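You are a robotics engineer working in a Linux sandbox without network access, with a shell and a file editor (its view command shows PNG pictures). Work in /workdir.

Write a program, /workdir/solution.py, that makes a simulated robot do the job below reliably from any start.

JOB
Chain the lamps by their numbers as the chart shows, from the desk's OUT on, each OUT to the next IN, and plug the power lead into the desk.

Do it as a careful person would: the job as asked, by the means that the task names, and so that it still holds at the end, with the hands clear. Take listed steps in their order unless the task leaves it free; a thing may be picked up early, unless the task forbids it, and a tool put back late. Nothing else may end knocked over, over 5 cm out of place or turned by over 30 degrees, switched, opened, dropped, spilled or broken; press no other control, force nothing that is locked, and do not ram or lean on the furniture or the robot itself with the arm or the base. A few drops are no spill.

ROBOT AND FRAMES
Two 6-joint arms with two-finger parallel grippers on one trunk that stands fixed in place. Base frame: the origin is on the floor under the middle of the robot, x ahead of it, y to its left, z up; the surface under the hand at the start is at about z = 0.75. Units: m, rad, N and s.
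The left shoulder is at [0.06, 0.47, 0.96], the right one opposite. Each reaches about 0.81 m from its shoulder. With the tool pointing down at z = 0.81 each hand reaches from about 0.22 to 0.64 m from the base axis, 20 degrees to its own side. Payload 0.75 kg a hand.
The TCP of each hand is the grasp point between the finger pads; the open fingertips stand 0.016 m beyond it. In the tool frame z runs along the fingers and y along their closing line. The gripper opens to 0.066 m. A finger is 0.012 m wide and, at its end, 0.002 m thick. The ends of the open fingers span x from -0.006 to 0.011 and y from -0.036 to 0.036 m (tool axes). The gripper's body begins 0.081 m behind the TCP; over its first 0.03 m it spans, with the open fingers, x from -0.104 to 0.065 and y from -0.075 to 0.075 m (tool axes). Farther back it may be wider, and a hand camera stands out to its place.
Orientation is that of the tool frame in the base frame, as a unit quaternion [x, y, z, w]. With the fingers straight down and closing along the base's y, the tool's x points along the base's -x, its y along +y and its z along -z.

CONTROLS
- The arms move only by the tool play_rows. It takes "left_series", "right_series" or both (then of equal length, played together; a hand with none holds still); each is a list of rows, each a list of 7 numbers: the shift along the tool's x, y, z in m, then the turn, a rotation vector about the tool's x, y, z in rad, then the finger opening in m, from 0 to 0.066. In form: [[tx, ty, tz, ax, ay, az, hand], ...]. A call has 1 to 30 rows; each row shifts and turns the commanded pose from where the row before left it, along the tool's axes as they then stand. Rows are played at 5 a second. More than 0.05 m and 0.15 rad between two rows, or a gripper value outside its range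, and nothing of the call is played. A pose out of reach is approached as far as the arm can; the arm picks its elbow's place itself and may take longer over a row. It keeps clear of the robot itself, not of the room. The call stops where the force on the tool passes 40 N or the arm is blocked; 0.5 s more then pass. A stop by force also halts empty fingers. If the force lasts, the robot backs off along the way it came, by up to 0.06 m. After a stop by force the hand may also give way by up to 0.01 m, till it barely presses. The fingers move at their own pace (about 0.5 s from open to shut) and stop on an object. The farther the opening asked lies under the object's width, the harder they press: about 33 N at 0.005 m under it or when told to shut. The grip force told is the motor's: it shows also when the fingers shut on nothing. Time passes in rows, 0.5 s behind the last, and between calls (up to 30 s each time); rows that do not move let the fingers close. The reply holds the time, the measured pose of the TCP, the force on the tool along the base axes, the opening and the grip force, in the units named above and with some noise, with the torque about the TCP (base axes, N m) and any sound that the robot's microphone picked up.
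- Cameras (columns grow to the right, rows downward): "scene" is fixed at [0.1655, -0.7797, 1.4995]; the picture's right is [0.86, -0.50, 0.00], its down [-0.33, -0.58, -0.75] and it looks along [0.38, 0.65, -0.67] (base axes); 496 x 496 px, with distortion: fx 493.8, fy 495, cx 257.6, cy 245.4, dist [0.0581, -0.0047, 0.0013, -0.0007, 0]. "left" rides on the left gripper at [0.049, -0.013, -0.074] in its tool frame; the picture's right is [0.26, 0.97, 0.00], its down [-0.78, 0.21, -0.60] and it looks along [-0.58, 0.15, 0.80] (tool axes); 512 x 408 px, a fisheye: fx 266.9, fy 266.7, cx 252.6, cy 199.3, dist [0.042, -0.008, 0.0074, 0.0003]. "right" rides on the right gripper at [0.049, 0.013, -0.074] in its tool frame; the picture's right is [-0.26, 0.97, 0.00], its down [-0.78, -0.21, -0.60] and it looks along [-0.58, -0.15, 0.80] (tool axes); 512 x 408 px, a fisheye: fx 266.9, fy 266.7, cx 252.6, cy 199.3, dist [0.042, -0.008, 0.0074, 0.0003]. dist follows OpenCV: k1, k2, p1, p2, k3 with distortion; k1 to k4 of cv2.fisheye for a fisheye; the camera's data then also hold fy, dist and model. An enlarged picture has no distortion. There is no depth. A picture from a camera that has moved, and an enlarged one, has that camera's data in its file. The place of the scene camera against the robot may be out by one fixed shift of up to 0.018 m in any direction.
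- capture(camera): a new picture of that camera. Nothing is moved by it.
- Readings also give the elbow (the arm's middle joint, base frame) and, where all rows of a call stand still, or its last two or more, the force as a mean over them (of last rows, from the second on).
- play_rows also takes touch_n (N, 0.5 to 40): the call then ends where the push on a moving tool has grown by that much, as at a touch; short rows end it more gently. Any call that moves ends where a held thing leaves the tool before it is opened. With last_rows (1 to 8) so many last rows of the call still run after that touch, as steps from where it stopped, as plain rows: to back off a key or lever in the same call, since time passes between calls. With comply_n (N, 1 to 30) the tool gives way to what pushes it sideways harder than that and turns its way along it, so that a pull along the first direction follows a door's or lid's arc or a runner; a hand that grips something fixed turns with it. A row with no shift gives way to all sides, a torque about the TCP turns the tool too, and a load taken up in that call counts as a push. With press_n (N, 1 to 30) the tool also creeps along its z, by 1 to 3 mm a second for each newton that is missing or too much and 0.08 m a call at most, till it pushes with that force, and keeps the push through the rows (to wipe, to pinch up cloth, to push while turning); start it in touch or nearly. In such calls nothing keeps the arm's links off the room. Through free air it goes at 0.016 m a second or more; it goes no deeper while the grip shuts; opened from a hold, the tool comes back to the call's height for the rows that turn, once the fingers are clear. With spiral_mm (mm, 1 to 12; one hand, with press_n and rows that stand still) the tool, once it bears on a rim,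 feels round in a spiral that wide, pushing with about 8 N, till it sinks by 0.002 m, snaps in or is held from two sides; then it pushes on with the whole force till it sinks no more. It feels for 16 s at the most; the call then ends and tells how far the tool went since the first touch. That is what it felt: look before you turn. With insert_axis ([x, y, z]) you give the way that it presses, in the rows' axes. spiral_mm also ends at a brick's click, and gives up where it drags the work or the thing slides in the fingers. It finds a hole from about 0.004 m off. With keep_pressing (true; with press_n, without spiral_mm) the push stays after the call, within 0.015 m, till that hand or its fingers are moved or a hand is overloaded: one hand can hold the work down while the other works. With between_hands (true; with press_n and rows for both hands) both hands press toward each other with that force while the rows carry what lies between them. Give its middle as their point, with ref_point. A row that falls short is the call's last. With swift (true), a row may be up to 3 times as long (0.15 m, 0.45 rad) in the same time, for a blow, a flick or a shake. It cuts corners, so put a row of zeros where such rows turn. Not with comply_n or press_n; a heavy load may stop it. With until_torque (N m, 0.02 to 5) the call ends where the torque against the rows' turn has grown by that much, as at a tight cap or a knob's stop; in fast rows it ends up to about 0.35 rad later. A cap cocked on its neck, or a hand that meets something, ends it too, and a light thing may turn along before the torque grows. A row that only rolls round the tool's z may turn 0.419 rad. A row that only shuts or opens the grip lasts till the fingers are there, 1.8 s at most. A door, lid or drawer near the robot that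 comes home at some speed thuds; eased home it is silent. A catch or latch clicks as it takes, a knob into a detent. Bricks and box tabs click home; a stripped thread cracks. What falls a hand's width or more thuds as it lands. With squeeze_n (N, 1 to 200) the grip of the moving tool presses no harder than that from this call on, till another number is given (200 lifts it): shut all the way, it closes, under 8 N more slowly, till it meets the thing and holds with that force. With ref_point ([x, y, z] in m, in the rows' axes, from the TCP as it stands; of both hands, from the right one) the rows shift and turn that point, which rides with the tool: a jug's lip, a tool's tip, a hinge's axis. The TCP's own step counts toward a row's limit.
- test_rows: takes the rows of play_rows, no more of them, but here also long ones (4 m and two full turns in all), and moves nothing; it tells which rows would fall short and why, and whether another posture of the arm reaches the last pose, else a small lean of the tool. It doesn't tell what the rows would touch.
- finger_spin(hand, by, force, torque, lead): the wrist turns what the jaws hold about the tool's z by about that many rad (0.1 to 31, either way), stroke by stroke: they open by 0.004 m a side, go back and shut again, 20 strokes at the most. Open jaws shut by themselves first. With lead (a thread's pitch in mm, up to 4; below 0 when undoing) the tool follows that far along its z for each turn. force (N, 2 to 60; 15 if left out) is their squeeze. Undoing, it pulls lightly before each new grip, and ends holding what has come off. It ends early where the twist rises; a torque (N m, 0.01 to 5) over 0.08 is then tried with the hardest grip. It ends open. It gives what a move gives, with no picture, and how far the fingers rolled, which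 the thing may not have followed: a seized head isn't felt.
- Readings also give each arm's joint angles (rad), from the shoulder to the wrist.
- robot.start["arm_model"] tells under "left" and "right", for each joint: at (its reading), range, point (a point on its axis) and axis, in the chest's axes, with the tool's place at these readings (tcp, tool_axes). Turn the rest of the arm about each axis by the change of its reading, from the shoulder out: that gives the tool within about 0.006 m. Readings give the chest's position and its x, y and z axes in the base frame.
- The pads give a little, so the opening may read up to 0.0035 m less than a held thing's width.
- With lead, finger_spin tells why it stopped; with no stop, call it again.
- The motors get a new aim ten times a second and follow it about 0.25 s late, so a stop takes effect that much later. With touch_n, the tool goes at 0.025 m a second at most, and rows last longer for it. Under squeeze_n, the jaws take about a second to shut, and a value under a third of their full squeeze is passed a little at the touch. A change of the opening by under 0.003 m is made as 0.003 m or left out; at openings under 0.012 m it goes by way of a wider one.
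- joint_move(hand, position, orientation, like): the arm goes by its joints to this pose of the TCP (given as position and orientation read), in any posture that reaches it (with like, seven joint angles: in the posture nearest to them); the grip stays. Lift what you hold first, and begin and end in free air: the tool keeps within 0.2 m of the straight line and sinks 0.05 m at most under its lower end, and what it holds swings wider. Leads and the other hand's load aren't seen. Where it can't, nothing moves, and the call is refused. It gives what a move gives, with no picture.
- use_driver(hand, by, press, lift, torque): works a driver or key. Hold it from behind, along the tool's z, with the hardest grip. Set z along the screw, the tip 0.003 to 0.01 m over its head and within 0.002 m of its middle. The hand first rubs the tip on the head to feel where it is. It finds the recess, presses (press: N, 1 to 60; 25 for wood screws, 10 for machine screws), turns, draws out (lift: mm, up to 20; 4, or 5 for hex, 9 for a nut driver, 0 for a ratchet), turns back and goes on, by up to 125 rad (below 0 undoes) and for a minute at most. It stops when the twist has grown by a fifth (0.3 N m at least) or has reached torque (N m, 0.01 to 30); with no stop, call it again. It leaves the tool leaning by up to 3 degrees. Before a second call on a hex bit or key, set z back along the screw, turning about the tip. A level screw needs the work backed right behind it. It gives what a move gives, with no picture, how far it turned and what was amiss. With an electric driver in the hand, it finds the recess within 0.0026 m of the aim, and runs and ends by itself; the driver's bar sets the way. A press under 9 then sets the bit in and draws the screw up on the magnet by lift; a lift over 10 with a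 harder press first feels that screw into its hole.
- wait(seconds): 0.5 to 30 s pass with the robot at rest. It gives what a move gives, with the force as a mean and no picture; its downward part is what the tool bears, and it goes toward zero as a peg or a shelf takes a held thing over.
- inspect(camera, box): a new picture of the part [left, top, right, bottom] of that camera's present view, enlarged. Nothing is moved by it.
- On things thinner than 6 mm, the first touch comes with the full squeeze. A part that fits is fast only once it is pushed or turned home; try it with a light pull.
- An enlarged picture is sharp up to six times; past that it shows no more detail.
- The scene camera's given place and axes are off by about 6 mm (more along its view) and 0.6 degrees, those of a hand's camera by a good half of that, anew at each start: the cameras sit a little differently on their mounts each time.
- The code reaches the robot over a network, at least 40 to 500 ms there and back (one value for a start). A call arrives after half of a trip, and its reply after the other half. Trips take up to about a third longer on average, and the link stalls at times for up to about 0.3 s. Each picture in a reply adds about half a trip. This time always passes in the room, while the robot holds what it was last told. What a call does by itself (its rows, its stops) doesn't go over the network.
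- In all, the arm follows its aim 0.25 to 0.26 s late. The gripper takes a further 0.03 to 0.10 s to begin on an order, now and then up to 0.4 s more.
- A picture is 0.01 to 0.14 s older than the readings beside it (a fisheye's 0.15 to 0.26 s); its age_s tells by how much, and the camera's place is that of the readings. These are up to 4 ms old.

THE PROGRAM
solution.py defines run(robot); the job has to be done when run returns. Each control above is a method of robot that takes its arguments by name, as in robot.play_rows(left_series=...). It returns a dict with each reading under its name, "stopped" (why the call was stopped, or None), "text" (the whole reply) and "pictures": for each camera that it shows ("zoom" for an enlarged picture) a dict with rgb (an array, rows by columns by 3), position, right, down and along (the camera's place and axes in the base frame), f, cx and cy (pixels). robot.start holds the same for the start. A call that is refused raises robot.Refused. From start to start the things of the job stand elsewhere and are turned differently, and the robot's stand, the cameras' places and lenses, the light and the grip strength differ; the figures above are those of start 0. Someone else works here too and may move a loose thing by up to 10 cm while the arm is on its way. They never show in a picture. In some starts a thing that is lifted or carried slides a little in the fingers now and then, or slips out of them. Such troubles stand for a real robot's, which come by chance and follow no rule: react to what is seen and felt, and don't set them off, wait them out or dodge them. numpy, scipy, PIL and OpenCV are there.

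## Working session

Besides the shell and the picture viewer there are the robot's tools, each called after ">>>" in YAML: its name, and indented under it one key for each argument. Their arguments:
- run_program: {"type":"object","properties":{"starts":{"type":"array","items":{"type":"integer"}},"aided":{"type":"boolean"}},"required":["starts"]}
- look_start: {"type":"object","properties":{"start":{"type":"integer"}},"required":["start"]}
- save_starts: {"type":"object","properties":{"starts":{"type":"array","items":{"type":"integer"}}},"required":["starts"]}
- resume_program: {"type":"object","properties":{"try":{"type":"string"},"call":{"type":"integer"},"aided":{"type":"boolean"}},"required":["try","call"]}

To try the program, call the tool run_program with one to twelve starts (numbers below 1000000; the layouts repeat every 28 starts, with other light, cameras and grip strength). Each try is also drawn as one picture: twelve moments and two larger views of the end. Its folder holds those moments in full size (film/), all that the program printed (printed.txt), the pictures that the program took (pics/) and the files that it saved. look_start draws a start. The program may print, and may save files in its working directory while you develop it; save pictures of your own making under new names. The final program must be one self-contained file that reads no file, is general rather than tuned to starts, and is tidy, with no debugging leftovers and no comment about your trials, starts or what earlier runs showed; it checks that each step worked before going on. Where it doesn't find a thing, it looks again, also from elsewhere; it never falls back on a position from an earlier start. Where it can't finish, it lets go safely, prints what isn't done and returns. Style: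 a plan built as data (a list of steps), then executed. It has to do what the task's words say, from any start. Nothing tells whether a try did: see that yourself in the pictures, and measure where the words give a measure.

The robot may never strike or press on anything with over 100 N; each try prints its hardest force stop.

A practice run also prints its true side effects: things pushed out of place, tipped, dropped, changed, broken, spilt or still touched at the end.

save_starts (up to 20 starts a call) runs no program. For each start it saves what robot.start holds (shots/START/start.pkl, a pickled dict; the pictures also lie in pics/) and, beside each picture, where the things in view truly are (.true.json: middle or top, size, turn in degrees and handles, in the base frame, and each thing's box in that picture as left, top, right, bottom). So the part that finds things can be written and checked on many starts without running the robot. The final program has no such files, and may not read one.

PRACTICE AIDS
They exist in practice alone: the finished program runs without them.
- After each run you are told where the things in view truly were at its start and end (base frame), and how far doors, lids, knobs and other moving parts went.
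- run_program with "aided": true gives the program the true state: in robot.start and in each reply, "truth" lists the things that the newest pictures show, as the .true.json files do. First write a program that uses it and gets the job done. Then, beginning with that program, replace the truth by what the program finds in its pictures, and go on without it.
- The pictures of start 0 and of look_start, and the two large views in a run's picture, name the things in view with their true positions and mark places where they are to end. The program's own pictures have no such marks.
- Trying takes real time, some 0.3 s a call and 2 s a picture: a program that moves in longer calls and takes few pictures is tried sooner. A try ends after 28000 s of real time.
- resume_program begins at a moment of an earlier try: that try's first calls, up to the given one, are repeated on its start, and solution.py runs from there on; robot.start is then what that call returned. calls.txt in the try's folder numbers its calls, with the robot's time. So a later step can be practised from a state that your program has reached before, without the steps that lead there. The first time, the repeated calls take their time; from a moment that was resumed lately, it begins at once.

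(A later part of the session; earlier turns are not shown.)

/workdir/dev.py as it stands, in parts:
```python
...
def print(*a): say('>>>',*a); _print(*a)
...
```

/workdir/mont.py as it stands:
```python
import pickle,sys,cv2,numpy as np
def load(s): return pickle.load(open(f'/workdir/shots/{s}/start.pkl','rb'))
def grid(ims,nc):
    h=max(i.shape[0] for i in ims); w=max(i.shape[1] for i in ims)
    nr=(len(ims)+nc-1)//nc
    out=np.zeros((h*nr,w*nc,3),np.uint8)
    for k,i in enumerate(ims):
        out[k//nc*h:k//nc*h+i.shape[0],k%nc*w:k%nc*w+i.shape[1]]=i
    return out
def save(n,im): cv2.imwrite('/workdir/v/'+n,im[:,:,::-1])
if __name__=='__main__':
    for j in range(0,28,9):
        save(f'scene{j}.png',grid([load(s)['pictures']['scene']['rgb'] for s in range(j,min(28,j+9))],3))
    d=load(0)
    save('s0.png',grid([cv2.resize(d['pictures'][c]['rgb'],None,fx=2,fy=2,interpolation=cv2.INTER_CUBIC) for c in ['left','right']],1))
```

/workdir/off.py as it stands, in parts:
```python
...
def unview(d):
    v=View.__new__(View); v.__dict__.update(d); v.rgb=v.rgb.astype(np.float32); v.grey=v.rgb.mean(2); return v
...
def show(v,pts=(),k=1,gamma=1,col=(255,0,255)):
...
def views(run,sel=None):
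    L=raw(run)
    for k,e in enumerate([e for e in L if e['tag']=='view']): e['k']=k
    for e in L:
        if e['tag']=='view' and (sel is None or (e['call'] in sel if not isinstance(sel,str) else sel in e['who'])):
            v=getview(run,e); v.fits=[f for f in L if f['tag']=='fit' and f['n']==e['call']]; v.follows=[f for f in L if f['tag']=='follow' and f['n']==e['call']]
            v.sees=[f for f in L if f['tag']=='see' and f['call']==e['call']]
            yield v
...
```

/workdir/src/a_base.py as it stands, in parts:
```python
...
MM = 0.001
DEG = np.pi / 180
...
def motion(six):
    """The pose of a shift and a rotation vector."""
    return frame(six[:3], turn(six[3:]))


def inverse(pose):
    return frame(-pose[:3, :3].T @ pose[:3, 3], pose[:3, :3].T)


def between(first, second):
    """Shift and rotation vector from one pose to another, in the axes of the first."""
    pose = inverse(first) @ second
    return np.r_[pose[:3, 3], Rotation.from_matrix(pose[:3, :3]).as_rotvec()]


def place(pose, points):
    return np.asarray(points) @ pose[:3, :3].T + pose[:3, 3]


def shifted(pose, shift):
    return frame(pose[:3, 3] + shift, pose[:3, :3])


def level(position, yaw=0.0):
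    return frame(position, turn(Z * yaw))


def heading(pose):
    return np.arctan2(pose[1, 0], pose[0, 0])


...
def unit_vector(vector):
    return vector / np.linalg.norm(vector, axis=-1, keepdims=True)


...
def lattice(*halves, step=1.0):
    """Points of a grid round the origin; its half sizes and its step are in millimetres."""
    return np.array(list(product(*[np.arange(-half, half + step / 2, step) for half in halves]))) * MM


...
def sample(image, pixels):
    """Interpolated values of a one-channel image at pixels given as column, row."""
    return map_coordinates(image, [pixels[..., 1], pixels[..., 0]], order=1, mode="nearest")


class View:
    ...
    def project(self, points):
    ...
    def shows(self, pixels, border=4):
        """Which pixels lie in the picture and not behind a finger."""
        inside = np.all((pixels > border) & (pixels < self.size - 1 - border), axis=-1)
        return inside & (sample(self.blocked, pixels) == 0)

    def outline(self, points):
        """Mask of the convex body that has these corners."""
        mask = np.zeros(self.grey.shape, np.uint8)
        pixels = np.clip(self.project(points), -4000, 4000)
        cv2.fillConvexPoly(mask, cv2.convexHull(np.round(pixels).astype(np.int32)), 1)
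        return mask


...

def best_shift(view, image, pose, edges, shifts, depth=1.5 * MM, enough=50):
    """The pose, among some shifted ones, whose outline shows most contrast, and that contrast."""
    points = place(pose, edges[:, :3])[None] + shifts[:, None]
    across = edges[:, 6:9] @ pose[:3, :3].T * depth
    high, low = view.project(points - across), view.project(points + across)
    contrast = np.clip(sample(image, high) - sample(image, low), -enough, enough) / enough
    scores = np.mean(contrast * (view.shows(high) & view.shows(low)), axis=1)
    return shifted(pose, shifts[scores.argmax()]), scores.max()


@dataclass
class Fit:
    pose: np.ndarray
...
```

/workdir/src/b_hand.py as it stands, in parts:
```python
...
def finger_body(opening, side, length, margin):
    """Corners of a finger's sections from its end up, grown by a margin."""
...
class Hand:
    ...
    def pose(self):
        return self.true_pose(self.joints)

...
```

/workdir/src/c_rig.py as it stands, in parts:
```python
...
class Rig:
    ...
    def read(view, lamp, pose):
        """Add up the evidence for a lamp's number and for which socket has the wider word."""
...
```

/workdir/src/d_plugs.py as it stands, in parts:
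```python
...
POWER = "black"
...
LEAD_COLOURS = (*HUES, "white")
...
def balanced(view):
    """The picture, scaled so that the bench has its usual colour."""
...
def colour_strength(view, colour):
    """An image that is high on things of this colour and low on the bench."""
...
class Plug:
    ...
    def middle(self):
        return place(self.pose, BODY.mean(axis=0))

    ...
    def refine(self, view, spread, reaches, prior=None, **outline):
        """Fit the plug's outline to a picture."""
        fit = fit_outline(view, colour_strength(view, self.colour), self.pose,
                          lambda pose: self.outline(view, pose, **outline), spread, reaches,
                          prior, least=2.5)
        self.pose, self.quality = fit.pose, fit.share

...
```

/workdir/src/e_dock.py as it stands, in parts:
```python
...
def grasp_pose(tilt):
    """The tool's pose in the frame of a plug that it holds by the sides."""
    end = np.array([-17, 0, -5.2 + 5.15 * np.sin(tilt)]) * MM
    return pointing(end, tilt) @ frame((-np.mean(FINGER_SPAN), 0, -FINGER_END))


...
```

View /workdir/v/a.png

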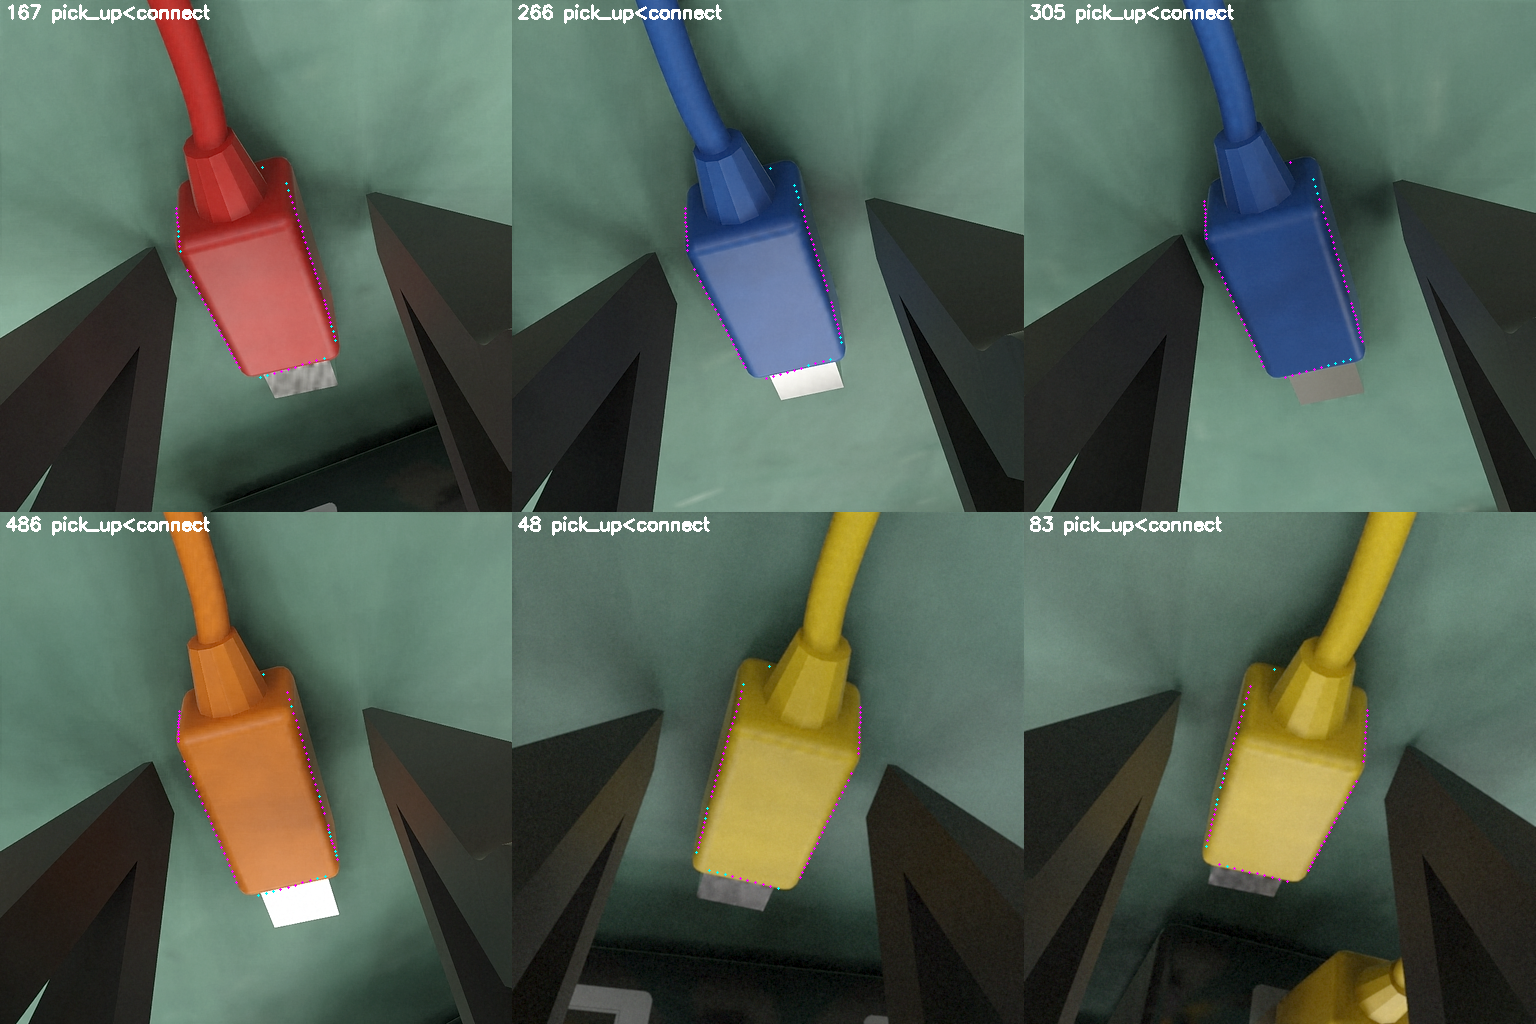

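```bash
cd /workdir && cp -r src src_017 && cat > bm_prep.py <<'E'
from off import *
lying,held=[],[]
for run in sys.argv[1:]:
    cnt=0
    for v in views(run):
        if not v.follows: continue
        f=v.follows[0]
        if run=='017_start0' and 640<v.n<1400: continue
        d=dict(run=run,n=v.n,colour=f['colour'],pose=f['pose'],ok=f['ok'],q=f['q'],who=v.who,sees=v.sees)
        v.rgb=v.rgb.astype(np.uint8); del v.grey; v.fits=None
        d['view']={k:x for k,x in v.__dict__.items()}
        if v.gap>.025 and v.who.startswith('pick_up'): lying.append(d)
        elif v.gap<.025: held.append(d)
pickle.dump((lying,held),open('bm.pkl','wb')); print(len(lying),len(held))
E
python3 bm_prep.py 017_start0 017_start1 017_start4 017_start8; nproc; free -g | head -2
```

```text
92 214
2
               total        used        free      shared  buff/cache   available
Mem:               3           0           2           0           0           3
```

```bash
cd /workdir && python3 - <<'E'
import re
s=open('src/a_base.py').read()
old=s[s.index('def best_shift('):s.index('@dataclass\nclass Fit')]
new='''def best_shift(view, image, pose, edges, shifts, depth=1.5 * MM, enough=50, toll=0.0):
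    """The pose, among some shifted ones, whose outline shows most contrast, and that contrast.

    Each millimetre of shift costs the toll.
    """
    points = place(pose, edges[:, :3])[None] + shifts[:, None]
    across = edges[:, 6:9] @ pose[:3, :3].T * depth
    high, low = view.project(points - across), view.project(points + across)
    contrast = sample(image, high) - sample(image, low)
    if edges[:, 9].any():
        change = [sample(layer, high) - sample(layer, low) for layer in view.rgb.transpose(2, 0, 1)]
        contrast = np.where(edges[:, 9], np.linalg.norm(change, axis=0) / 1.5, contrast)
    contrast = np.clip(contrast / enough, -1, 1) * (view.shows(high) & view.shows(low))
    scores = contrast.mean(axis=1) - toll * np.linalg.norm(shifts, axis=1) / MM
    return shifted(pose, shifts[scores.argmax()]), scores.max()


'''
open('src/a_base.py','w').write(s.replace(old,new))
E
cat > bm.py <<'E'
from off import *
lying,held=pickle.load(open('bm.pkl','rb'))
def V(d): return unview(dict(d['view'],blocked=d['view']['blocked'].copy()))
def nearmask(v):
    side=1 if v.hand=='right' else -1
    return v.outline(place(v.tool,finger_body(v.gap,side,70*MM,.7*MM)))
def run_lying(fn,verbose=False):
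    rng=np.random.default_rng(0); rows=[]
    for d in lying:
        if (d['run'],d['n']) in SKIP or (d['run']=='017_start1' and d['n']>150) or (d['run']=='017_start8' and d['n']>240): continue
        v=V(d); P=d['pose']; ray=unit_vector(P[:3,3]-v.eye); p=P[:3,3]+ray*(.7576-P[2,3])/ray[2]
        plug=Plug(d['colour'],level(p+np.r_[rng.normal(size=2)*2*MM,0],heading(P)+rng.normal()*2*DEG))
        ok=fn(plug,v); e=between(level(plug.pose[:3,3],heading(plug.pose)),plug.pose)
        rows.append((d['run'][-1],d['n'],d['colour'],ok,plug.quality,(plug.middle[2]-.7576)/MM,e[3]/DEG,e[4]/DEG)); d['new']=plug
    for c in (*LEAD_COLOURS,POWER):
        R=np.array([r[3:] for r in rows if r[2]==c and r[0]!='8'],float); print('%7s n %2d ok %.2f q %.2f min %.2f | z %.1f+-%.1f roll %.1f+-%.1f pitch %.1f+-%.1f'%(c,len(R),R[:,0].mean(),R[:,1].mean(),R[:,1].min(),*[x for i in(2,3,4) for x in(R[:,i].mean(),R[:,i].std())]))
    if verbose:
        for r in rows:
            if not r[3] or r[4]<.85: print(r)
SKIP=set()
def run_held(fn,verbose=False):
    rng=np.random.default_rng(0); groups=[]; 
    for d in held:
        v=V(d); v.blocked=nearmask(v)
        if d['who'].startswith('pick_up'):
            tilt=np.arctan2(v.tool[:2,2]@d['pose'][:2,0],-v.tool[2,2]); tilt=round(tilt/DEG/5)*5*DEG
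            seat=inverse(grasp_pose(tilt)); groups.append([]); 
            if d['q']>.85: seat=inverse(v.tool)@d['pose']
            seat=seat@motion(np.r_[rng.normal(size=3)*[1.5,.3,1]*MM,0,0,0]); entered=False
        plug=Plug(d['colour'],v.tool@seat); ent=d['who'].endswith('enter'); ok=fn(plug,v,not ent); d['new']=plug
        if ok: seat=inverse(v.tool)@plug.pose
        entered|=ent
        tip=place(plug.pose,X*plug.tip[1,0]); 
        groups[-1].append((d,ok,plug.quality,place(inverse(v.tool),tip),entered,seat))
    for c in (*LEAD_COLOURS,POWER):
        G=[g for g in groups if g[0][0]['colour']==c]; A=[e for g in G for e in g]
        dev=[]
        for g in G:
            T=np.array([e[3] for e in g if not e[4] and e[1]])
            if len(T)>1: dev+=list((T-T[-1])[:-1])
        dev=np.array(dev)/MM
        ys=np.array([e[3][1]*(1 if e[0]['view']['hand']=='left' else -1) for e in A if e[1]])/MM
        print('%7s n %3d ok %.2f q %.2f min %.2f | tip dev rms %s max %s  y %.2f+-%.2f'%(c,len(A),np.mean([e[1] for e in A]),np.mean([e[2] for e in A]),min(e[2] for e in A),np.sqrt((dev**2).mean(0)),abs(dev).max(0),ys.mean(),ys.std()))
    if verbose:
        for g in groups:
            for e in g:
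                if not e[1] or e[2]<.8: print(e[0]['run'],e[0]['n'],e[0]['colour'],e[1],round(e[2],2))
def pic(ds,cols=3,**o):
    ims=[]
    for d in ds:
        v=V(d); p=d['new']; im=show(v,[place(p.pose,p.outline(v,p.pose,**o)[:,:3])],gamma=.75); cv2.putText(im,'%s %d %.2f'%(d['run'][-1],d['n'],p.quality),(2,15),0,.5,(255,255,255)); ims.append(im)
    save('a.png',grid(ims,cols))
def pick(S,spec): return [d for d in S if (d['run'][-1],d['n']) in spec]
E
cat > e4.py <<'E'
from bm import *
import bm
LS=np.r_[3 * MM, 3 * MM, 1.5 * MM, 2 * DEG, 2 * DEG, 6 * DEG]
HS=np.r_[1.5 * MM, MM, 1.5 * MM, 1.5 * DEG, 3 * DEG, 1.5 * DEG]
def mk(r1,r2,tip=False):
    def f(p,v,search,spread,with_tip):
        p.pose=rough=best_shift(v,colour_strength(v,p.colour),p.pose,p.outline(v,p.pose,any_change=p.colour==POWER),lattice(*search)@p.pose[:3,:3].T,depth=MM,toll=.005)[0]
        p.refine(v,spread,r1)
        if r2: p.refine(v,spread,r2,rough,with_tip=with_tip,any_change=True)
        return p.quality>.5
    return f
for r1,r2 in(((2.5,1.5),(1,.6,.4)),((2.5,1.5,1,.6),()),((2.5,1.5,1),(.4,.3))):
    f=mk(r1,r2); print(r1,r2)
    run_lying(lambda p,v:f(p,v,(4,4,0),LS,False))
    run_held(lambda p,v,t:f(p,v,(6,1,1),HS,t))
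E
time python3 e4.py
```

```text
(2.5, 1.5) (1, 0.6, 0.4)
 yellow n 12 ok 1.00 q 0.95 min 0.77 | z -0.5+-0.8 roll 0.8+-1.2 pitch -0.9+-0.6
 orange n  5 ok 1.00 q 0.96 min 0.86 | z -0.7+-1.2 roll -1.2+-1.8 pitch -0.9+-0.9
    red n 12 ok 1.00 q 0.90 min 0.77 | z -1.4+-0.8 roll -0.1+-3.0 pitch -0.5+-0.6
   blue n 16 ok 1.00 q 0.85 min 0.66 | z -1.7+-1.0 roll -1.1+-1.6 pitch -1.3+-1.1
  white n  8 ok 1.00 q 0.85 min 0.63 | z 0.0+-0.5 roll -0.3+-0.4 pitch -1.1+-1.4
  black n 12 ok 1.00 q 0.90 min 0.83 | z -1.0+-0.8 roll 2.7+-1.7 pitch -1.3+-0.3
 yellow n  41 ok 1.00 q 0.97 min 0.90 | tip dev rms [0.47 0.1  0.54] max [1.28 0.24 1.37]  y 0.24+-0.18
 orange n  60 ok 1.00 q 0.96 min 0.90 | tip dev rms [0.13 0.05 0.12] max [0.37 0.11 0.34]  y 0.23+-0.13
    red n  56 ok 1.00 q 0.95 min 0.83 | tip dev rms [0.53 0.16 0.7 ] max [1.11 0.4  1.57]  y 0.37+-0.20
   blue n  23 ok 1.00 q 0.94 min 0.83 | tip dev rms [0.39 0.25 0.64] max [1.14 0.69 1.56]  y 0.40+-0.41
  white n  20 ok 1.00 q 0.95 min 0.75 | tip dev rms [0.18 0.4  1.14] max [0.31 1.25 3.56]  y 0.32+-0.55
  black n  14 ok 1.00 q 0.74 min 0.59 | tip dev rms [0.3  0.4  1.32] max [0.57 1.07 3.21]  y 0.15+-0.36
(2.5, 1.5, 1, 0.6) ()
 yellow n 12 ok 1.00 q 0.97 min 0.86 | z 0.1+-0.8 roll 0.6+-1.3 pitch -0.4+-1.0
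 orange n  5 ok 1.00 q 0.98 min 0.92 | z -0.6+-0.9 roll -0.8+-2.1 pitch -0.1+-0.6
    red n 12 ok 1.00 q 0.93 min 0.83 | z -1.4+-0.9 roll 0.1+-3.3 pitch -0.6+-0.7
   blue n 16 ok 1.00 q 0.87 min 0.67 | z -2.0+-0.8 roll -2.3+-1.6 pitch -1.3+-0.8
  white n  8 ok 1.00 q 0.87 min 0.65 | z 0.1+-0.5 roll -0.3+-0.4 pitch -1.2+-1.5
  black n 12 ok 1.00 q 0.90 min 0.83 | z -0.7+-1.2 roll 3.1+-1.2 pitch -1.7+-0.2
 yellow n  41 ok 1.00 q 1.00 min 0.95 | tip dev rms [0.36 0.26 0.74] max [0.97 0.48 1.32]  y 0.39+-0.25
 orange n  60 ok 1.00 q 0.99 min 0.96 | tip dev rms [0.11 0.21 0.1 ] max [0.29 0.4  0.17]  y 0.30+-0.16
    red n  56 ok 1.00 q 0.99 min 0.90 | tip dev rms [0.51 0.4  0.52] max [1.13 0.9  1.01]  y 0.64+-0.32
   blue n  23 ok 1.00 q 0.96 min 0.74 | tip dev rms [0.74 0.39 0.82] max [1.56 0.77 1.74]  y 0.62+-0.50
  white n  20 ok 1.00 q 0.98 min 0.83 | tip dev rms [0.26 0.4  1.06] max [0.68 1.22 3.2 ]  y 0.23+-0.57
  black n  14 ok 1.00 q 0.69 min 0.59 | tip dev rms [0.36 0.25 1.64] max [0.58 0.58 3.95]  y 0.19+-0.34
(2.5, 1.5, 1) (0.4, 0.3)
 yellow n 12 ok 1.00 q 0.90 min 0.72 | z -0.2+-0.6 roll 0.3+-0.5 pitch -0.9+-0.7
 orange n  5 ok 1.00 q 0.93 min 0.73 | z -0.6+-1.0 roll -1.2+-1.8 pitch -0.5+-0.3
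    red n 12 ok 1.00 q 0.83 min 0.59 | z -1.4+-0.8 roll -0.1+-3.0 pitch -0.5+-0.5
   blue n 16 ok 1.00 q 0.76 min 0.59 | z -1.8+-0.6 roll -1.7+-1.7 pitch -1.1+-0.5
  white n  8 ok 1.00 q 0.84 min 0.65 | z -0.1+-0.5 roll -0.2+-0.1 pitch -0.8+-1.4
  black n 12 ok 1.00 q 0.86 min 0.82 | z -0.8+-0.8 roll 2.9+-1.6 pitch -1.1+-0.2
 yellow n  41 ok 1.00 q 0.93 min 0.78 | tip dev rms [0.45 0.1  0.52] max [1.33 0.26 1.4 ]  y 0.24+-0.18
 orange n  60 ok 1.00 q 0.93 min 0.86 | tip dev rms [0.14 0.05 0.13] max [0.41 0.1  0.39]  y 0.21+-0.13
    red n  56 ok 1.00 q 0.91 min 0.79 | tip dev rms [0.69 0.16 0.91] max [1.37 0.39 1.85]  y 0.42+-0.19
   blue n  23 ok 1.00 q 0.90 min 0.74 | tip dev rms [0.54 0.29 0.83] max [1.23 0.73 1.71]  y 0.40+-0.41
  white n  20 ok 1.00 q 0.93 min 0.73 | tip dev rms [0.23 0.42 1.04] max [0.52 1.32 3.24]  y 0.29+-0.56
  black n  14 ok 0.93 q 0.63 min 0.43 | tip dev rms [0.36 0.38 1.27] max [0.73 0.94 3.09]  y 0.11+-0.38
real	0m54.485s
user	0m52.714s
sys	0m0.370s
```

```bash
cd /workdir && cat > e5.py <<'E'
from bm import *
import bm, off
ims=[]
for d in pick(lying,{('0',167),('0',266),('0',305),('4',48),('4',269),('0',1415),('0',201),('4',119)}):
    v=V(d); s=colour_strength(v,d['colour']); im=np.clip(s*1.5+90,0,255).astype(np.uint8)
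    ims.append(np.repeat(im[80:440,110:400,None],3,2))
save('a.png',grid(ims,4))
E
python3 e5.py
```

```text
(no output)
```

View /workdir/v/a.png

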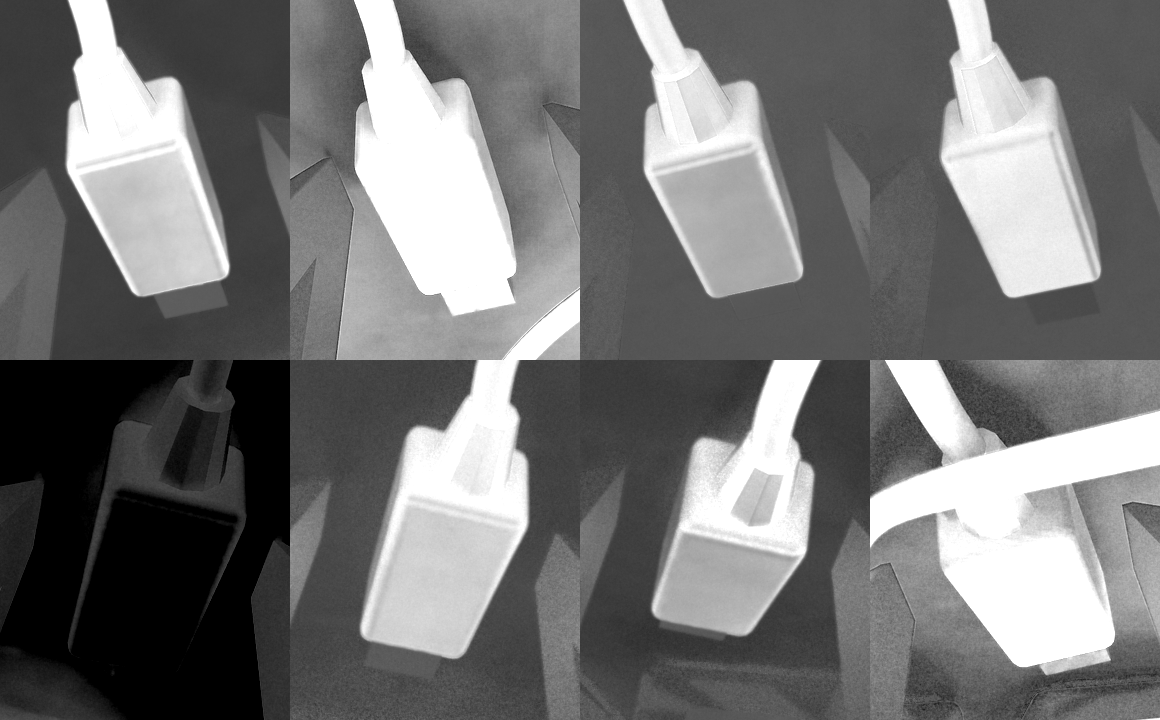

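```bash
cd /workdir && cat > e6.py <<'E'
from bm import *
import bm, off
G=off.__dict__
def cs(view, colour):
    red, green, blue = balanced(view).transpose(2, 0, 1)
    total = red + green + blue + 100
    if colour == POWER: return np.minimum(400*(red-green)/total,0) - 0.3*np.maximum(green,50)
    if colour == "white": return 0.5 * np.minimum(red,140) + 600 * np.minimum(red - green,0) / total
    lead={'blue':400 * (blue - 0.6 * green - 0.4 * red),'yellow':300 * (red - blue)+14*total}.get(colour,300 * (red - 0.5 * green - 0.5 * blue)+18*total)/total
    return 80*np.tanh(lead/K)
G['colour_strength']=cs
LS=np.r_[3 * MM, 3 * MM, 2.5 * MM, 4 * DEG, 4 * DEG, 6 * DEG]
HS=np.r_[2.5 * MM, MM, 2.5 * MM, 1.5 * DEG, 4 * DEG, 1.5 * DEG]
def mk(r1,r2,tip=False):
    def f(p,v,search,spread,with_tip):
        p.pose=rough=best_shift(v,cs(v,p.colour),p.pose,p.outline(v,p.pose,any_change=p.colour==POWER),lattice(*search)@p.pose[:3,:3].T,depth=MM,toll=.005)[0]
        p.refine(v,spread,r1,any_change=p.colour==POWER and len(r2)>0)
        if r2: p.refine(v,spread,r2,rough,with_tip=with_tip,any_change=True)
        return p.quality>.5
    return f
for K in (45,70):
    run_lying(lambda p,v:mk((2.5,1.5,1,.6),())(p,v,(4,4,0),LS,False))
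    run_held(lambda p,v,t:mk((1.5,1),(.8,.5,.4))(p,v,(6,1,1),HS,t))
E
time python3 e6.py
```

```text
 yellow n 12 ok 1.00 q 1.00 min 0.97 | z 1.6+-0.8 roll -0.3+-0.4 pitch 0.3+-0.7
 orange n  5 ok 1.00 q 1.00 min 0.99 | z 1.2+-0.4 roll 0.4+-0.2 pitch 0.9+-0.5
    red n 12 ok 1.00 q 1.00 min 0.99 | z 0.6+-0.4 roll -0.1+-0.3 pitch 0.2+-0.5
   blue n 16 ok 1.00 q 0.98 min 0.76 | z 0.0+-0.5 roll -0.0+-0.5 pitch -0.1+-0.6
  white n  8 ok 1.00 q 0.86 min 0.75 | z 0.2+-0.4 roll -0.0+-0.6 pitch -0.8+-0.8
  black n 12 ok 1.00 q 0.92 min 0.82 | z -1.2+-1.4 roll 3.0+-2.1 pitch -2.5+-1.0
 yellow n  41 ok 1.00 q 0.97 min 0.89 | tip dev rms [0.3  0.09 0.36] max [0.87 0.16 1.17]  y 0.23+-0.17
 orange n  60 ok 1.00 q 0.96 min 0.91 | tip dev rms [0.11 0.05 0.11] max [0.24 0.11 0.19]  y 0.23+-0.13
    red n  56 ok 1.00 q 0.95 min 0.77 | tip dev rms [0.43 0.2  0.58] max [1.04 0.47 1.44]  y 0.34+-0.20
   blue n  23 ok 1.00 q 0.95 min 0.86 | tip dev rms [0.33 0.29 0.49] max [0.76 0.9  1.26]  y 0.38+-0.39
  white n  20 ok 1.00 q 0.96 min 0.85 | tip dev rms [0.54 0.49 0.7 ] max [1.25 1.1  1.63]  y 0.22+-0.68
  black n  14 ok 1.00 q 0.63 min 0.56 | tip dev rms [1.29 0.53 2.76] max [3.61 1.45 6.49]  y -0.75+-0.34
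 yellow n 12 ok 1.00 q 1.00 min 0.99 | z 1.2+-0.7 roll -0.3+-0.3 pitch 0.1+-0.7
 orange n  5 ok 1.00 q 1.00 min 1.00 | z 0.8+-0.3 roll 0.3+-0.2 pitch 0.6+-0.5
    red n 12 ok 1.00 q 0.99 min 0.89 | z 0.1+-0.3 roll 0.4+-1.2 pitch 0.0+-0.4
   blue n 16 ok 1.00 q 0.98 min 0.82 | z -0.4+-0.5 roll 0.0+-0.7 pitch -0.4+-0.6
  white n  8 ok 1.00 q 0.86 min 0.75 | z 0.2+-0.4 roll -0.0+-0.6 pitch -0.8+-0.8
  black n 12 ok 1.00 q 0.92 min 0.82 | z -1.2+-1.4 roll 3.0+-2.1 pitch -2.5+-1.0
 yellow n  41 ok 1.00 q 0.98 min 0.89 | tip dev rms [0.32 0.09 0.37] max [0.8  0.17 1.08]  y 0.23+-0.18
 orange n  60 ok 1.00 q 0.96 min 0.91 | tip dev rms [0.11 0.05 0.11] max [0.24 0.11 0.2 ]  y 0.23+-0.13
    red n  56 ok 1.00 q 0.95 min 0.83 | tip dev rms [0.46 0.18 0.62] max [1.09 0.5  1.51]  y 0.34+-0.21
   blue n  23 ok 1.00 q 0.94 min 0.84 | tip dev rms [0.33 0.29 0.47] max [0.79 0.92 1.24]  y 0.39+-0.39
  white n  20 ok 1.00 q 0.96 min 0.85 | tip dev rms [0.54 0.49 0.7 ] max [1.25 1.1  1.63]  y 0.22+-0.68
  black n  14 ok 1.00 q 0.63 min 0.56 | tip dev rms [1.29 0.53 2.76] max [3.61 1.45 6.49]  y -0.75+-0.34
real	0m25.825s
user	0m25.841s
sys	0m0.180s
```

```bash
cd /workdir && cat > e7.py <<'E'
exec(open('e6.py').read().split('for K in')[0])
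K=60
run_lying(lambda p,v:mk((2.5,1.5,1,.6),())(p,v,(4,4,0),LS,False))
run_held(lambda p,v,t:mk((1.5,1),(.8,.5,.4))(p,v,(6,1,1),HS,t))
ims=[]
for d in pick(lying,{('0',1411),('0',1415)})+pick(held,{('0',1418),('0',1483),('0',1489),('0',1541)}):
    v=V(d); p=d['new']; im=show(v,[place(p.pose,p.outline(v,p.pose,with_tip=True)[:,:3])],gamma=.55,k=1.5); ims.append(im[60:620,220:680])
save('a.png',grid(ims,3))
E
python3 e7.py >/dev/null
```

```text
(no output)
```

View /workdir/v/a.png

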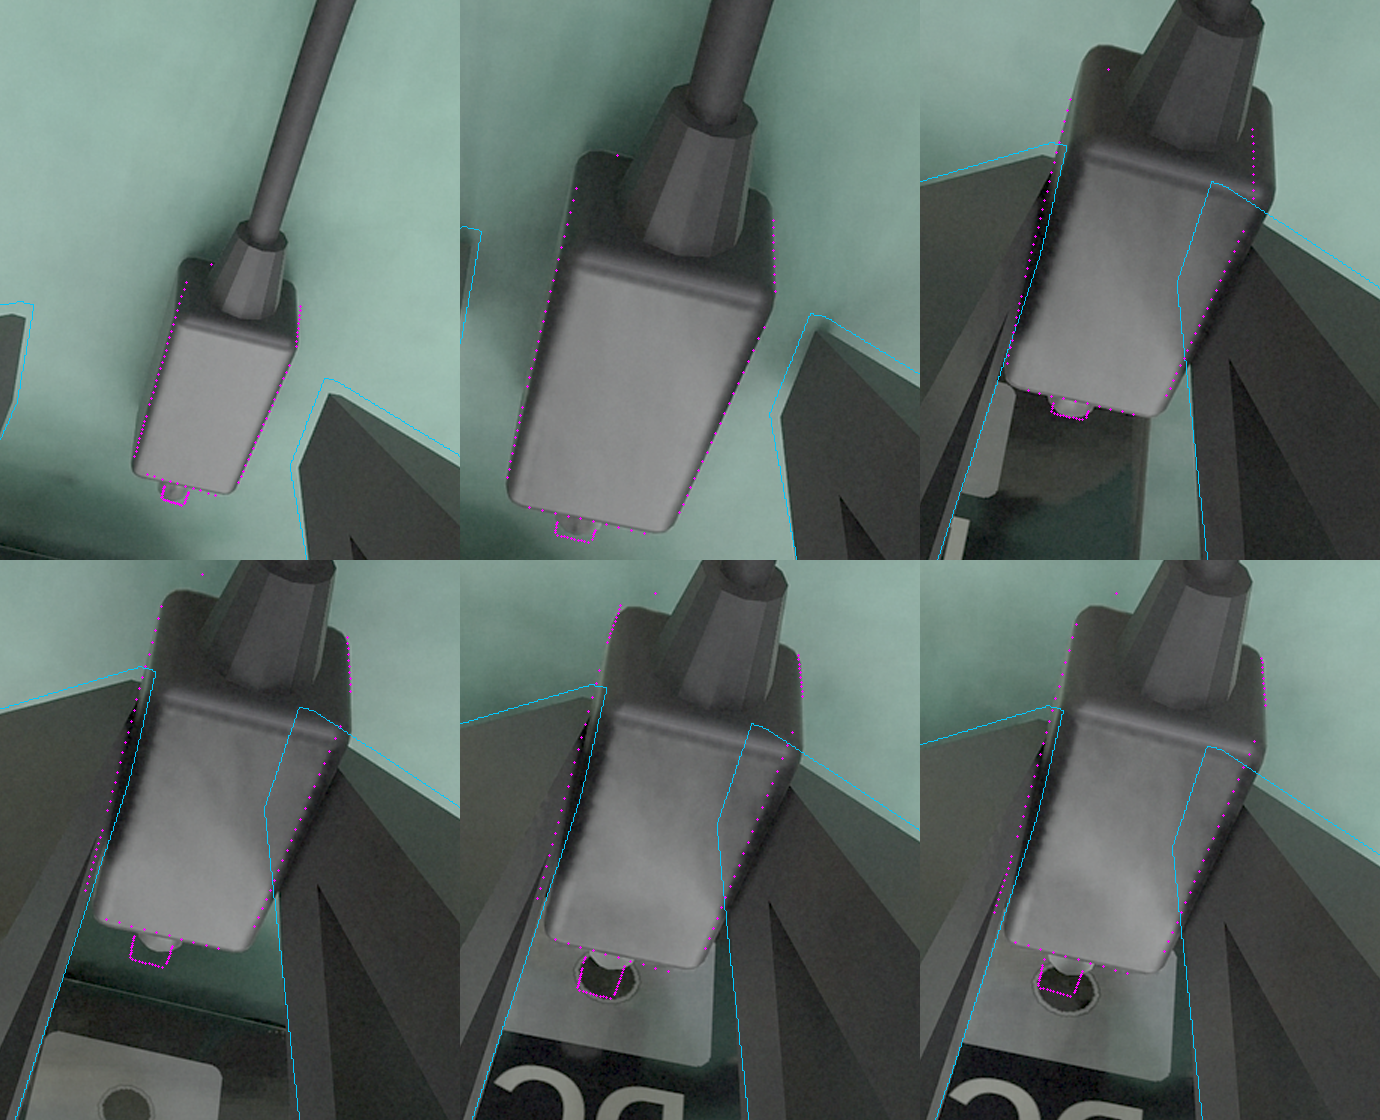

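```bash
cd /workdir && wc -l src/*.py && cat src/a_base.py
```

```text
  261 src/a_base.py
  227 src/b_hand.py
  279 src/c_rig.py
  202 src/d_plugs.py
  135 src/e_dock.py
  311 src/f_job.py
 1415 total
"""Chain the lamps from the desk's OUT by their numbers, then plug in the power lead.

Everything is found with the hand cameras. Lamps, plugs and fingertips are located by
fitting their known outlines to edges in the pictures. The lamps also serve as the gauge
on which each arm learns how far its true pose lies from its readings.
"""
from dataclasses import dataclass, field
from itertools import product

import cv2
import numpy as np
from scipy.ndimage import gaussian_filter1d, map_coordinates
from scipy.optimize import linear_sum_assignment
from scipy.spatial.transform import Rotation

MM = 0.001
DEG = np.pi / 180
X, Y, Z = np.eye(3)
BENCH = 0.75
WIDE_OPEN = 66 * MM


class Failure(Exception):
    """A step didn't work; the message says why."""


# ---------------------------------------------------------------- geometry

def turn(vector):
    return cv2.Rodrigues(np.asarray(vector, float))[0]


def frame(position=(0, 0, 0), rotation=np.eye(3)):
    pose = np.eye(4)
    pose[:3, :3], pose[:3, 3] = rotation, position
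    return pose


def motion(six):
    """The pose of a shift and a rotation vector."""
    return frame(six[:3], turn(six[3:]))


def inverse(pose):
    return frame(-pose[:3, :3].T @ pose[:3, 3], pose[:3, :3].T)


def between(first, second):
    """Shift and rotation vector from one pose to another, in the axes of the first."""
    pose = inverse(first) @ second
    return np.r_[pose[:3, 3], Rotation.from_matrix(pose[:3, :3]).as_rotvec()]


def place(pose, points):
    return np.asarray(points) @ pose[:3, :3].T + pose[:3, 3]


def shifted(pose, shift):
    return frame(pose[:3, 3] + shift, pose[:3, :3])


def level(position, yaw=0.0):
    return frame(position, turn(Z * yaw))


def heading(pose):
    return np.arctan2(pose[1, 0], pose[0, 0])


def pointing(position, tilt, yaw=0.0):
    """A tool pose with the fingers down, leaning ahead by tilt, turned about z by yaw."""
    return frame(position, turn(Z * yaw) @ turn(-Y * tilt) @ np.diag([-1.0, 1.0, -1.0]))


def unit_vector(vector):
    return vector / np.linalg.norm(vector, axis=-1, keepdims=True)


def corners(low, high):
    return np.array(list(product(*zip(low, high))))


def lattice(*halves, step=1.0):
    """Points of a grid round the origin; its half sizes and its step are in millimetres."""
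    return np.array(list(product(*[np.arange(-half, half + step / 2, step) for half in halves]))) * MM


def pierces(eye, points, low, high):
    """Which of the lines from the eye through the points pass through a box."""
    steps = (np.array([low, high])[:, None] - eye) / (points - eye + 1e-12)
    return steps.min(axis=0).max(axis=1) < steps.max(axis=0).min(axis=1)


# ---------------------------------------------------------------- pictures

def sample(image, pixels):
    """Interpolated values of a one-channel image at pixels given as column, row."""
    return map_coordinates(image, [pixels[..., 1], pixels[..., 0]], order=1, mode="nearest")


class View:
    """A picture with the pose of its camera and of the tool that carries it."""

    def __init__(self, picture):
        self.rgb = np.asarray(picture["rgb"], np.float32)
        self.grey = self.rgb.mean(axis=2)
        self.size = np.array(self.grey.shape[::-1])
        self.focal = np.array([picture["f"], picture.get("fy", picture["f"])])
        self.centre = np.array([picture["cx"], picture["cy"]])
        self.fisheye = np.array(picture["dist"]) if picture.get("model") == "fisheye" else None
        axes = np.column_stack([picture[name] for name in ("right", "down", "along")])
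        self.pose = frame(picture["position"], Rotation.from_matrix(axes).as_matrix())
        self.joints = self.tool = self.blocked = None

    @property
    def eye(self):
        return self.pose[:3, 3]

    def project(self, points):
        local = place(inverse(self.pose), points)
        across, depth = local[..., :2], local[..., 2:]
        if self.fisheye is None:
            return across / np.maximum(depth, MM) * self.focal + self.centre
        radius = np.maximum(np.linalg.norm(across, axis=-1, keepdims=True), 1e-9)
        angle = np.arctan2(radius, depth)
        bent = angle * np.polyval(np.r_[self.fisheye[::-1], 1], angle ** 2)
        return across / radius * bent * self.focal + self.centre

    def on_level(self, pixels, height):
        """Where the rays through these pixels meet a level plane."""
        across = (np.asarray(pixels, float) - self.centre) / self.focal
        if self.fisheye is not None:
            across = cv2.fisheye.undistortPoints(across[None], np.eye(3), self.fisheye)[0]
        rays = np.c_[across, np.ones(len(across))] @ self.pose[:3, :3].T
        return self.eye + rays * ((height - self.eye[2]) / np.minimum(rays[:, 2:], -1e-3))

    def shows(self, pixels, border=4):
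        """Which pixels lie in the picture and not behind a finger."""
        inside = np.all((pixels > border) & (pixels < self.size - 1 - border), axis=-1)
        return inside & (sample(self.blocked, pixels) == 0)

    def outline(self, points):
        """Mask of the convex body that has these corners."""
        mask = np.zeros(self.grey.shape, np.uint8)
        pixels = np.clip(self.project(points), -4000, 4000)
        cv2.fillConvexPoly(mask, cv2.convexHull(np.round(pixels).astype(np.int32)), 1)
        return mask


# ---------------------------------------------------------------- fitting outlines to edges
# An outline is an array with one row for each sample: its point, the edge's direction
# there, the direction in which the image's value is to fall, and 1 if any change will do.

def segment(start, end, falling, count, span=0.75):
    start, end = np.asarray(start, float), np.asarray(end, float)
    shares = 0.5 + np.linspace(-span, span, count)[:, None] / 2
    rest = np.r_[unit_vector(end - start), falling, 0]
    return np.c_[start + (end - start) * shares, np.tile(rest, (count, 1))]


def rectangle(centre, first, second, sign=1, count=5):
    """A rectangle with these half sides, bright inside (sign 1) or dark inside (-1)."""
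    sides = ((first, second), (-first, second), (second, first), (-second, first))
    return np.vstack([segment(centre + out - along, centre + out + along,
                              sign * unit_vector(out), count) for out, along in sides])


def edge_normals(view, pose, edges):
    """Pixels of an outline's samples, their normals, and the pixels a millimetre along these."""
    pixels = view.project(place(pose, edges[:, :3]))
    tangent = view.project(place(pose, edges[:, :3] + edges[:, 3:6] * MM)) - pixels
    falling = view.project(place(pose, edges[:, :3] + edges[:, 6:9] * MM)) - pixels
    normals = unit_vector(np.c_[-tangent[:, 1], tangent[:, 0]] + 1e-12)
    scale = np.sum(normals * falling, axis=1)
    return pixels, normals * np.sign(scale)[:, None], np.abs(scale)


def find_edges(view, image, pixels, normals, any_change, reach, least):
    """The steepest fall of the image along each normal, and whether it is a clear one."""
    extent = np.ceil(reach.max()) + 3
    offsets = np.arange(-extent, extent + 0.1, 0.5)
    lines = pixels[:, None] + normals[:, None] * offsets[:, None]

    def falls(layer):
        return -2 * gaussian_filter1d(sample(layer, lines), 1.6, axis=1, order=1)

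    fall = falls(image)
    if any_change.any():
        change = np.linalg.norm([falls(view.rgb[..., layer]) for layer in range(3)], axis=0) / 1.5
        fall[any_change] = change[any_change]
    nearness = 1 - 0.3 * (offsets / reach[:, None]) ** 2
    best = np.where(np.abs(offsets) <= reach[:, None], fall * nearness, -1e3).argmax(axis=1)
    before, peak, after = (fall[np.arange(len(best)), best + step] for step in (-1, 0, 1))
    bend = np.minimum(before - 2 * peak + after, -1e-6)
    found = offsets[best] + 0.5 * np.clip(0.5 * (before - after) / bend, -1, 1)
    clear = (peak > least) & (peak >= before - 0.3) & (peak >= after - 0.3)
    return pixels + normals * found[:, None], clear


def best_shift(view, image, pose, edges, shifts, depth=1.5 * MM, enough=50, toll=0.0):
    """The pose, among some shifted ones, whose outline shows most contrast, and that contrast.

    Each millimetre of shift costs the toll.
    """
    points = place(pose, edges[:, :3])[None] + shifts[:, None]
    across = edges[:, 6:9] @ pose[:3, :3].T * depth
    high, low = view.project(points - across), view.project(points + across)
    contrast = sample(image, high) - sample(image, low)
    if edges[:, 9].any():
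        change = [sample(layer, high) - sample(layer, low) for layer in view.rgb.transpose(2, 0, 1)]
        contrast = np.where(edges[:, 9], np.linalg.norm(change, axis=0) / 1.5, contrast)
    contrast = np.clip(contrast / enough, -1, 1) * (view.shows(high) & view.shows(low))
    scores = contrast.mean(axis=1) - toll * np.linalg.norm(shifts, axis=1) / MM
    return shifted(pose, shifts[scores.argmax()]), scores.max()


@dataclass
class Fit:
    pose: np.ndarray
    agreeing: np.ndarray    # which samples lie on an edge
    visible: np.ndarray     # which samples the picture could show
    weights: np.ndarray     # the picture alone asks for weights @ between(pose, x) = target
    target: np.ndarray

    @property
    def share(self):
        return self.agreeing.sum() / max(self.visible.sum(), 1)


def fit_outline(view, image, pose, outline, spread, reaches, prior=None, least=4.0):
    """Refine a pose till outline(pose) lies on the image's edges.

    spread gives the standard deviations round the prior pose, along and about its axes;
    reaches gives, round by round, how many millimetres off an edge is looked for.
    """
    prior = pose if prior is None else prior
    stiffness = np.diag(1 / np.asarray(spread, float))
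    for reach in reaches:
        edges = outline(pose)
        pixels, normals, scale = edge_normals(view, pose, edges)
        visible = view.shows(pixels) & (scale > 0.25)
        window = np.clip(scale * reach, 1.5, 40)
        found, clear = find_edges(view, image, pixels, normals, edges[:, 9] > 0, window, least)
        noise = np.maximum(0.6, 0.2 * scale)
        for _ in range(3):
            points = edges[:, :3]
            pixels = view.project(place(pose, points))
            miss = np.sum((found - pixels) * normals, axis=1)
            slope = np.column_stack([
                np.sum((view.project(place(pose, points + axis * 1e-5)) - pixels) * normals, axis=1)
                for axis in (X, Y, Z)]) / 1e-5
            trust = (visible & clear) / (1 + (miss / (0.4 * window)) ** 2) / noise
            rows = np.c_[slope, np.cross(points, slope)] * trust[:, None]
            change = np.linalg.lstsq(np.vstack([rows, stiffness]),
                                     np.r_[miss * trust, -stiffness @ between(prior, pose)],
                                     rcond=None)[0]
            pose = pose @ motion(change)
    basis, weights = np.linalg.qr(rows)
    agreeing = visible & clear & (np.abs(miss) < np.maximum(1.0, 0.5 * scale))
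    return Fit(pose, agreeing, visible, weights, basis.T @ (miss * trust - rows @ change))
```

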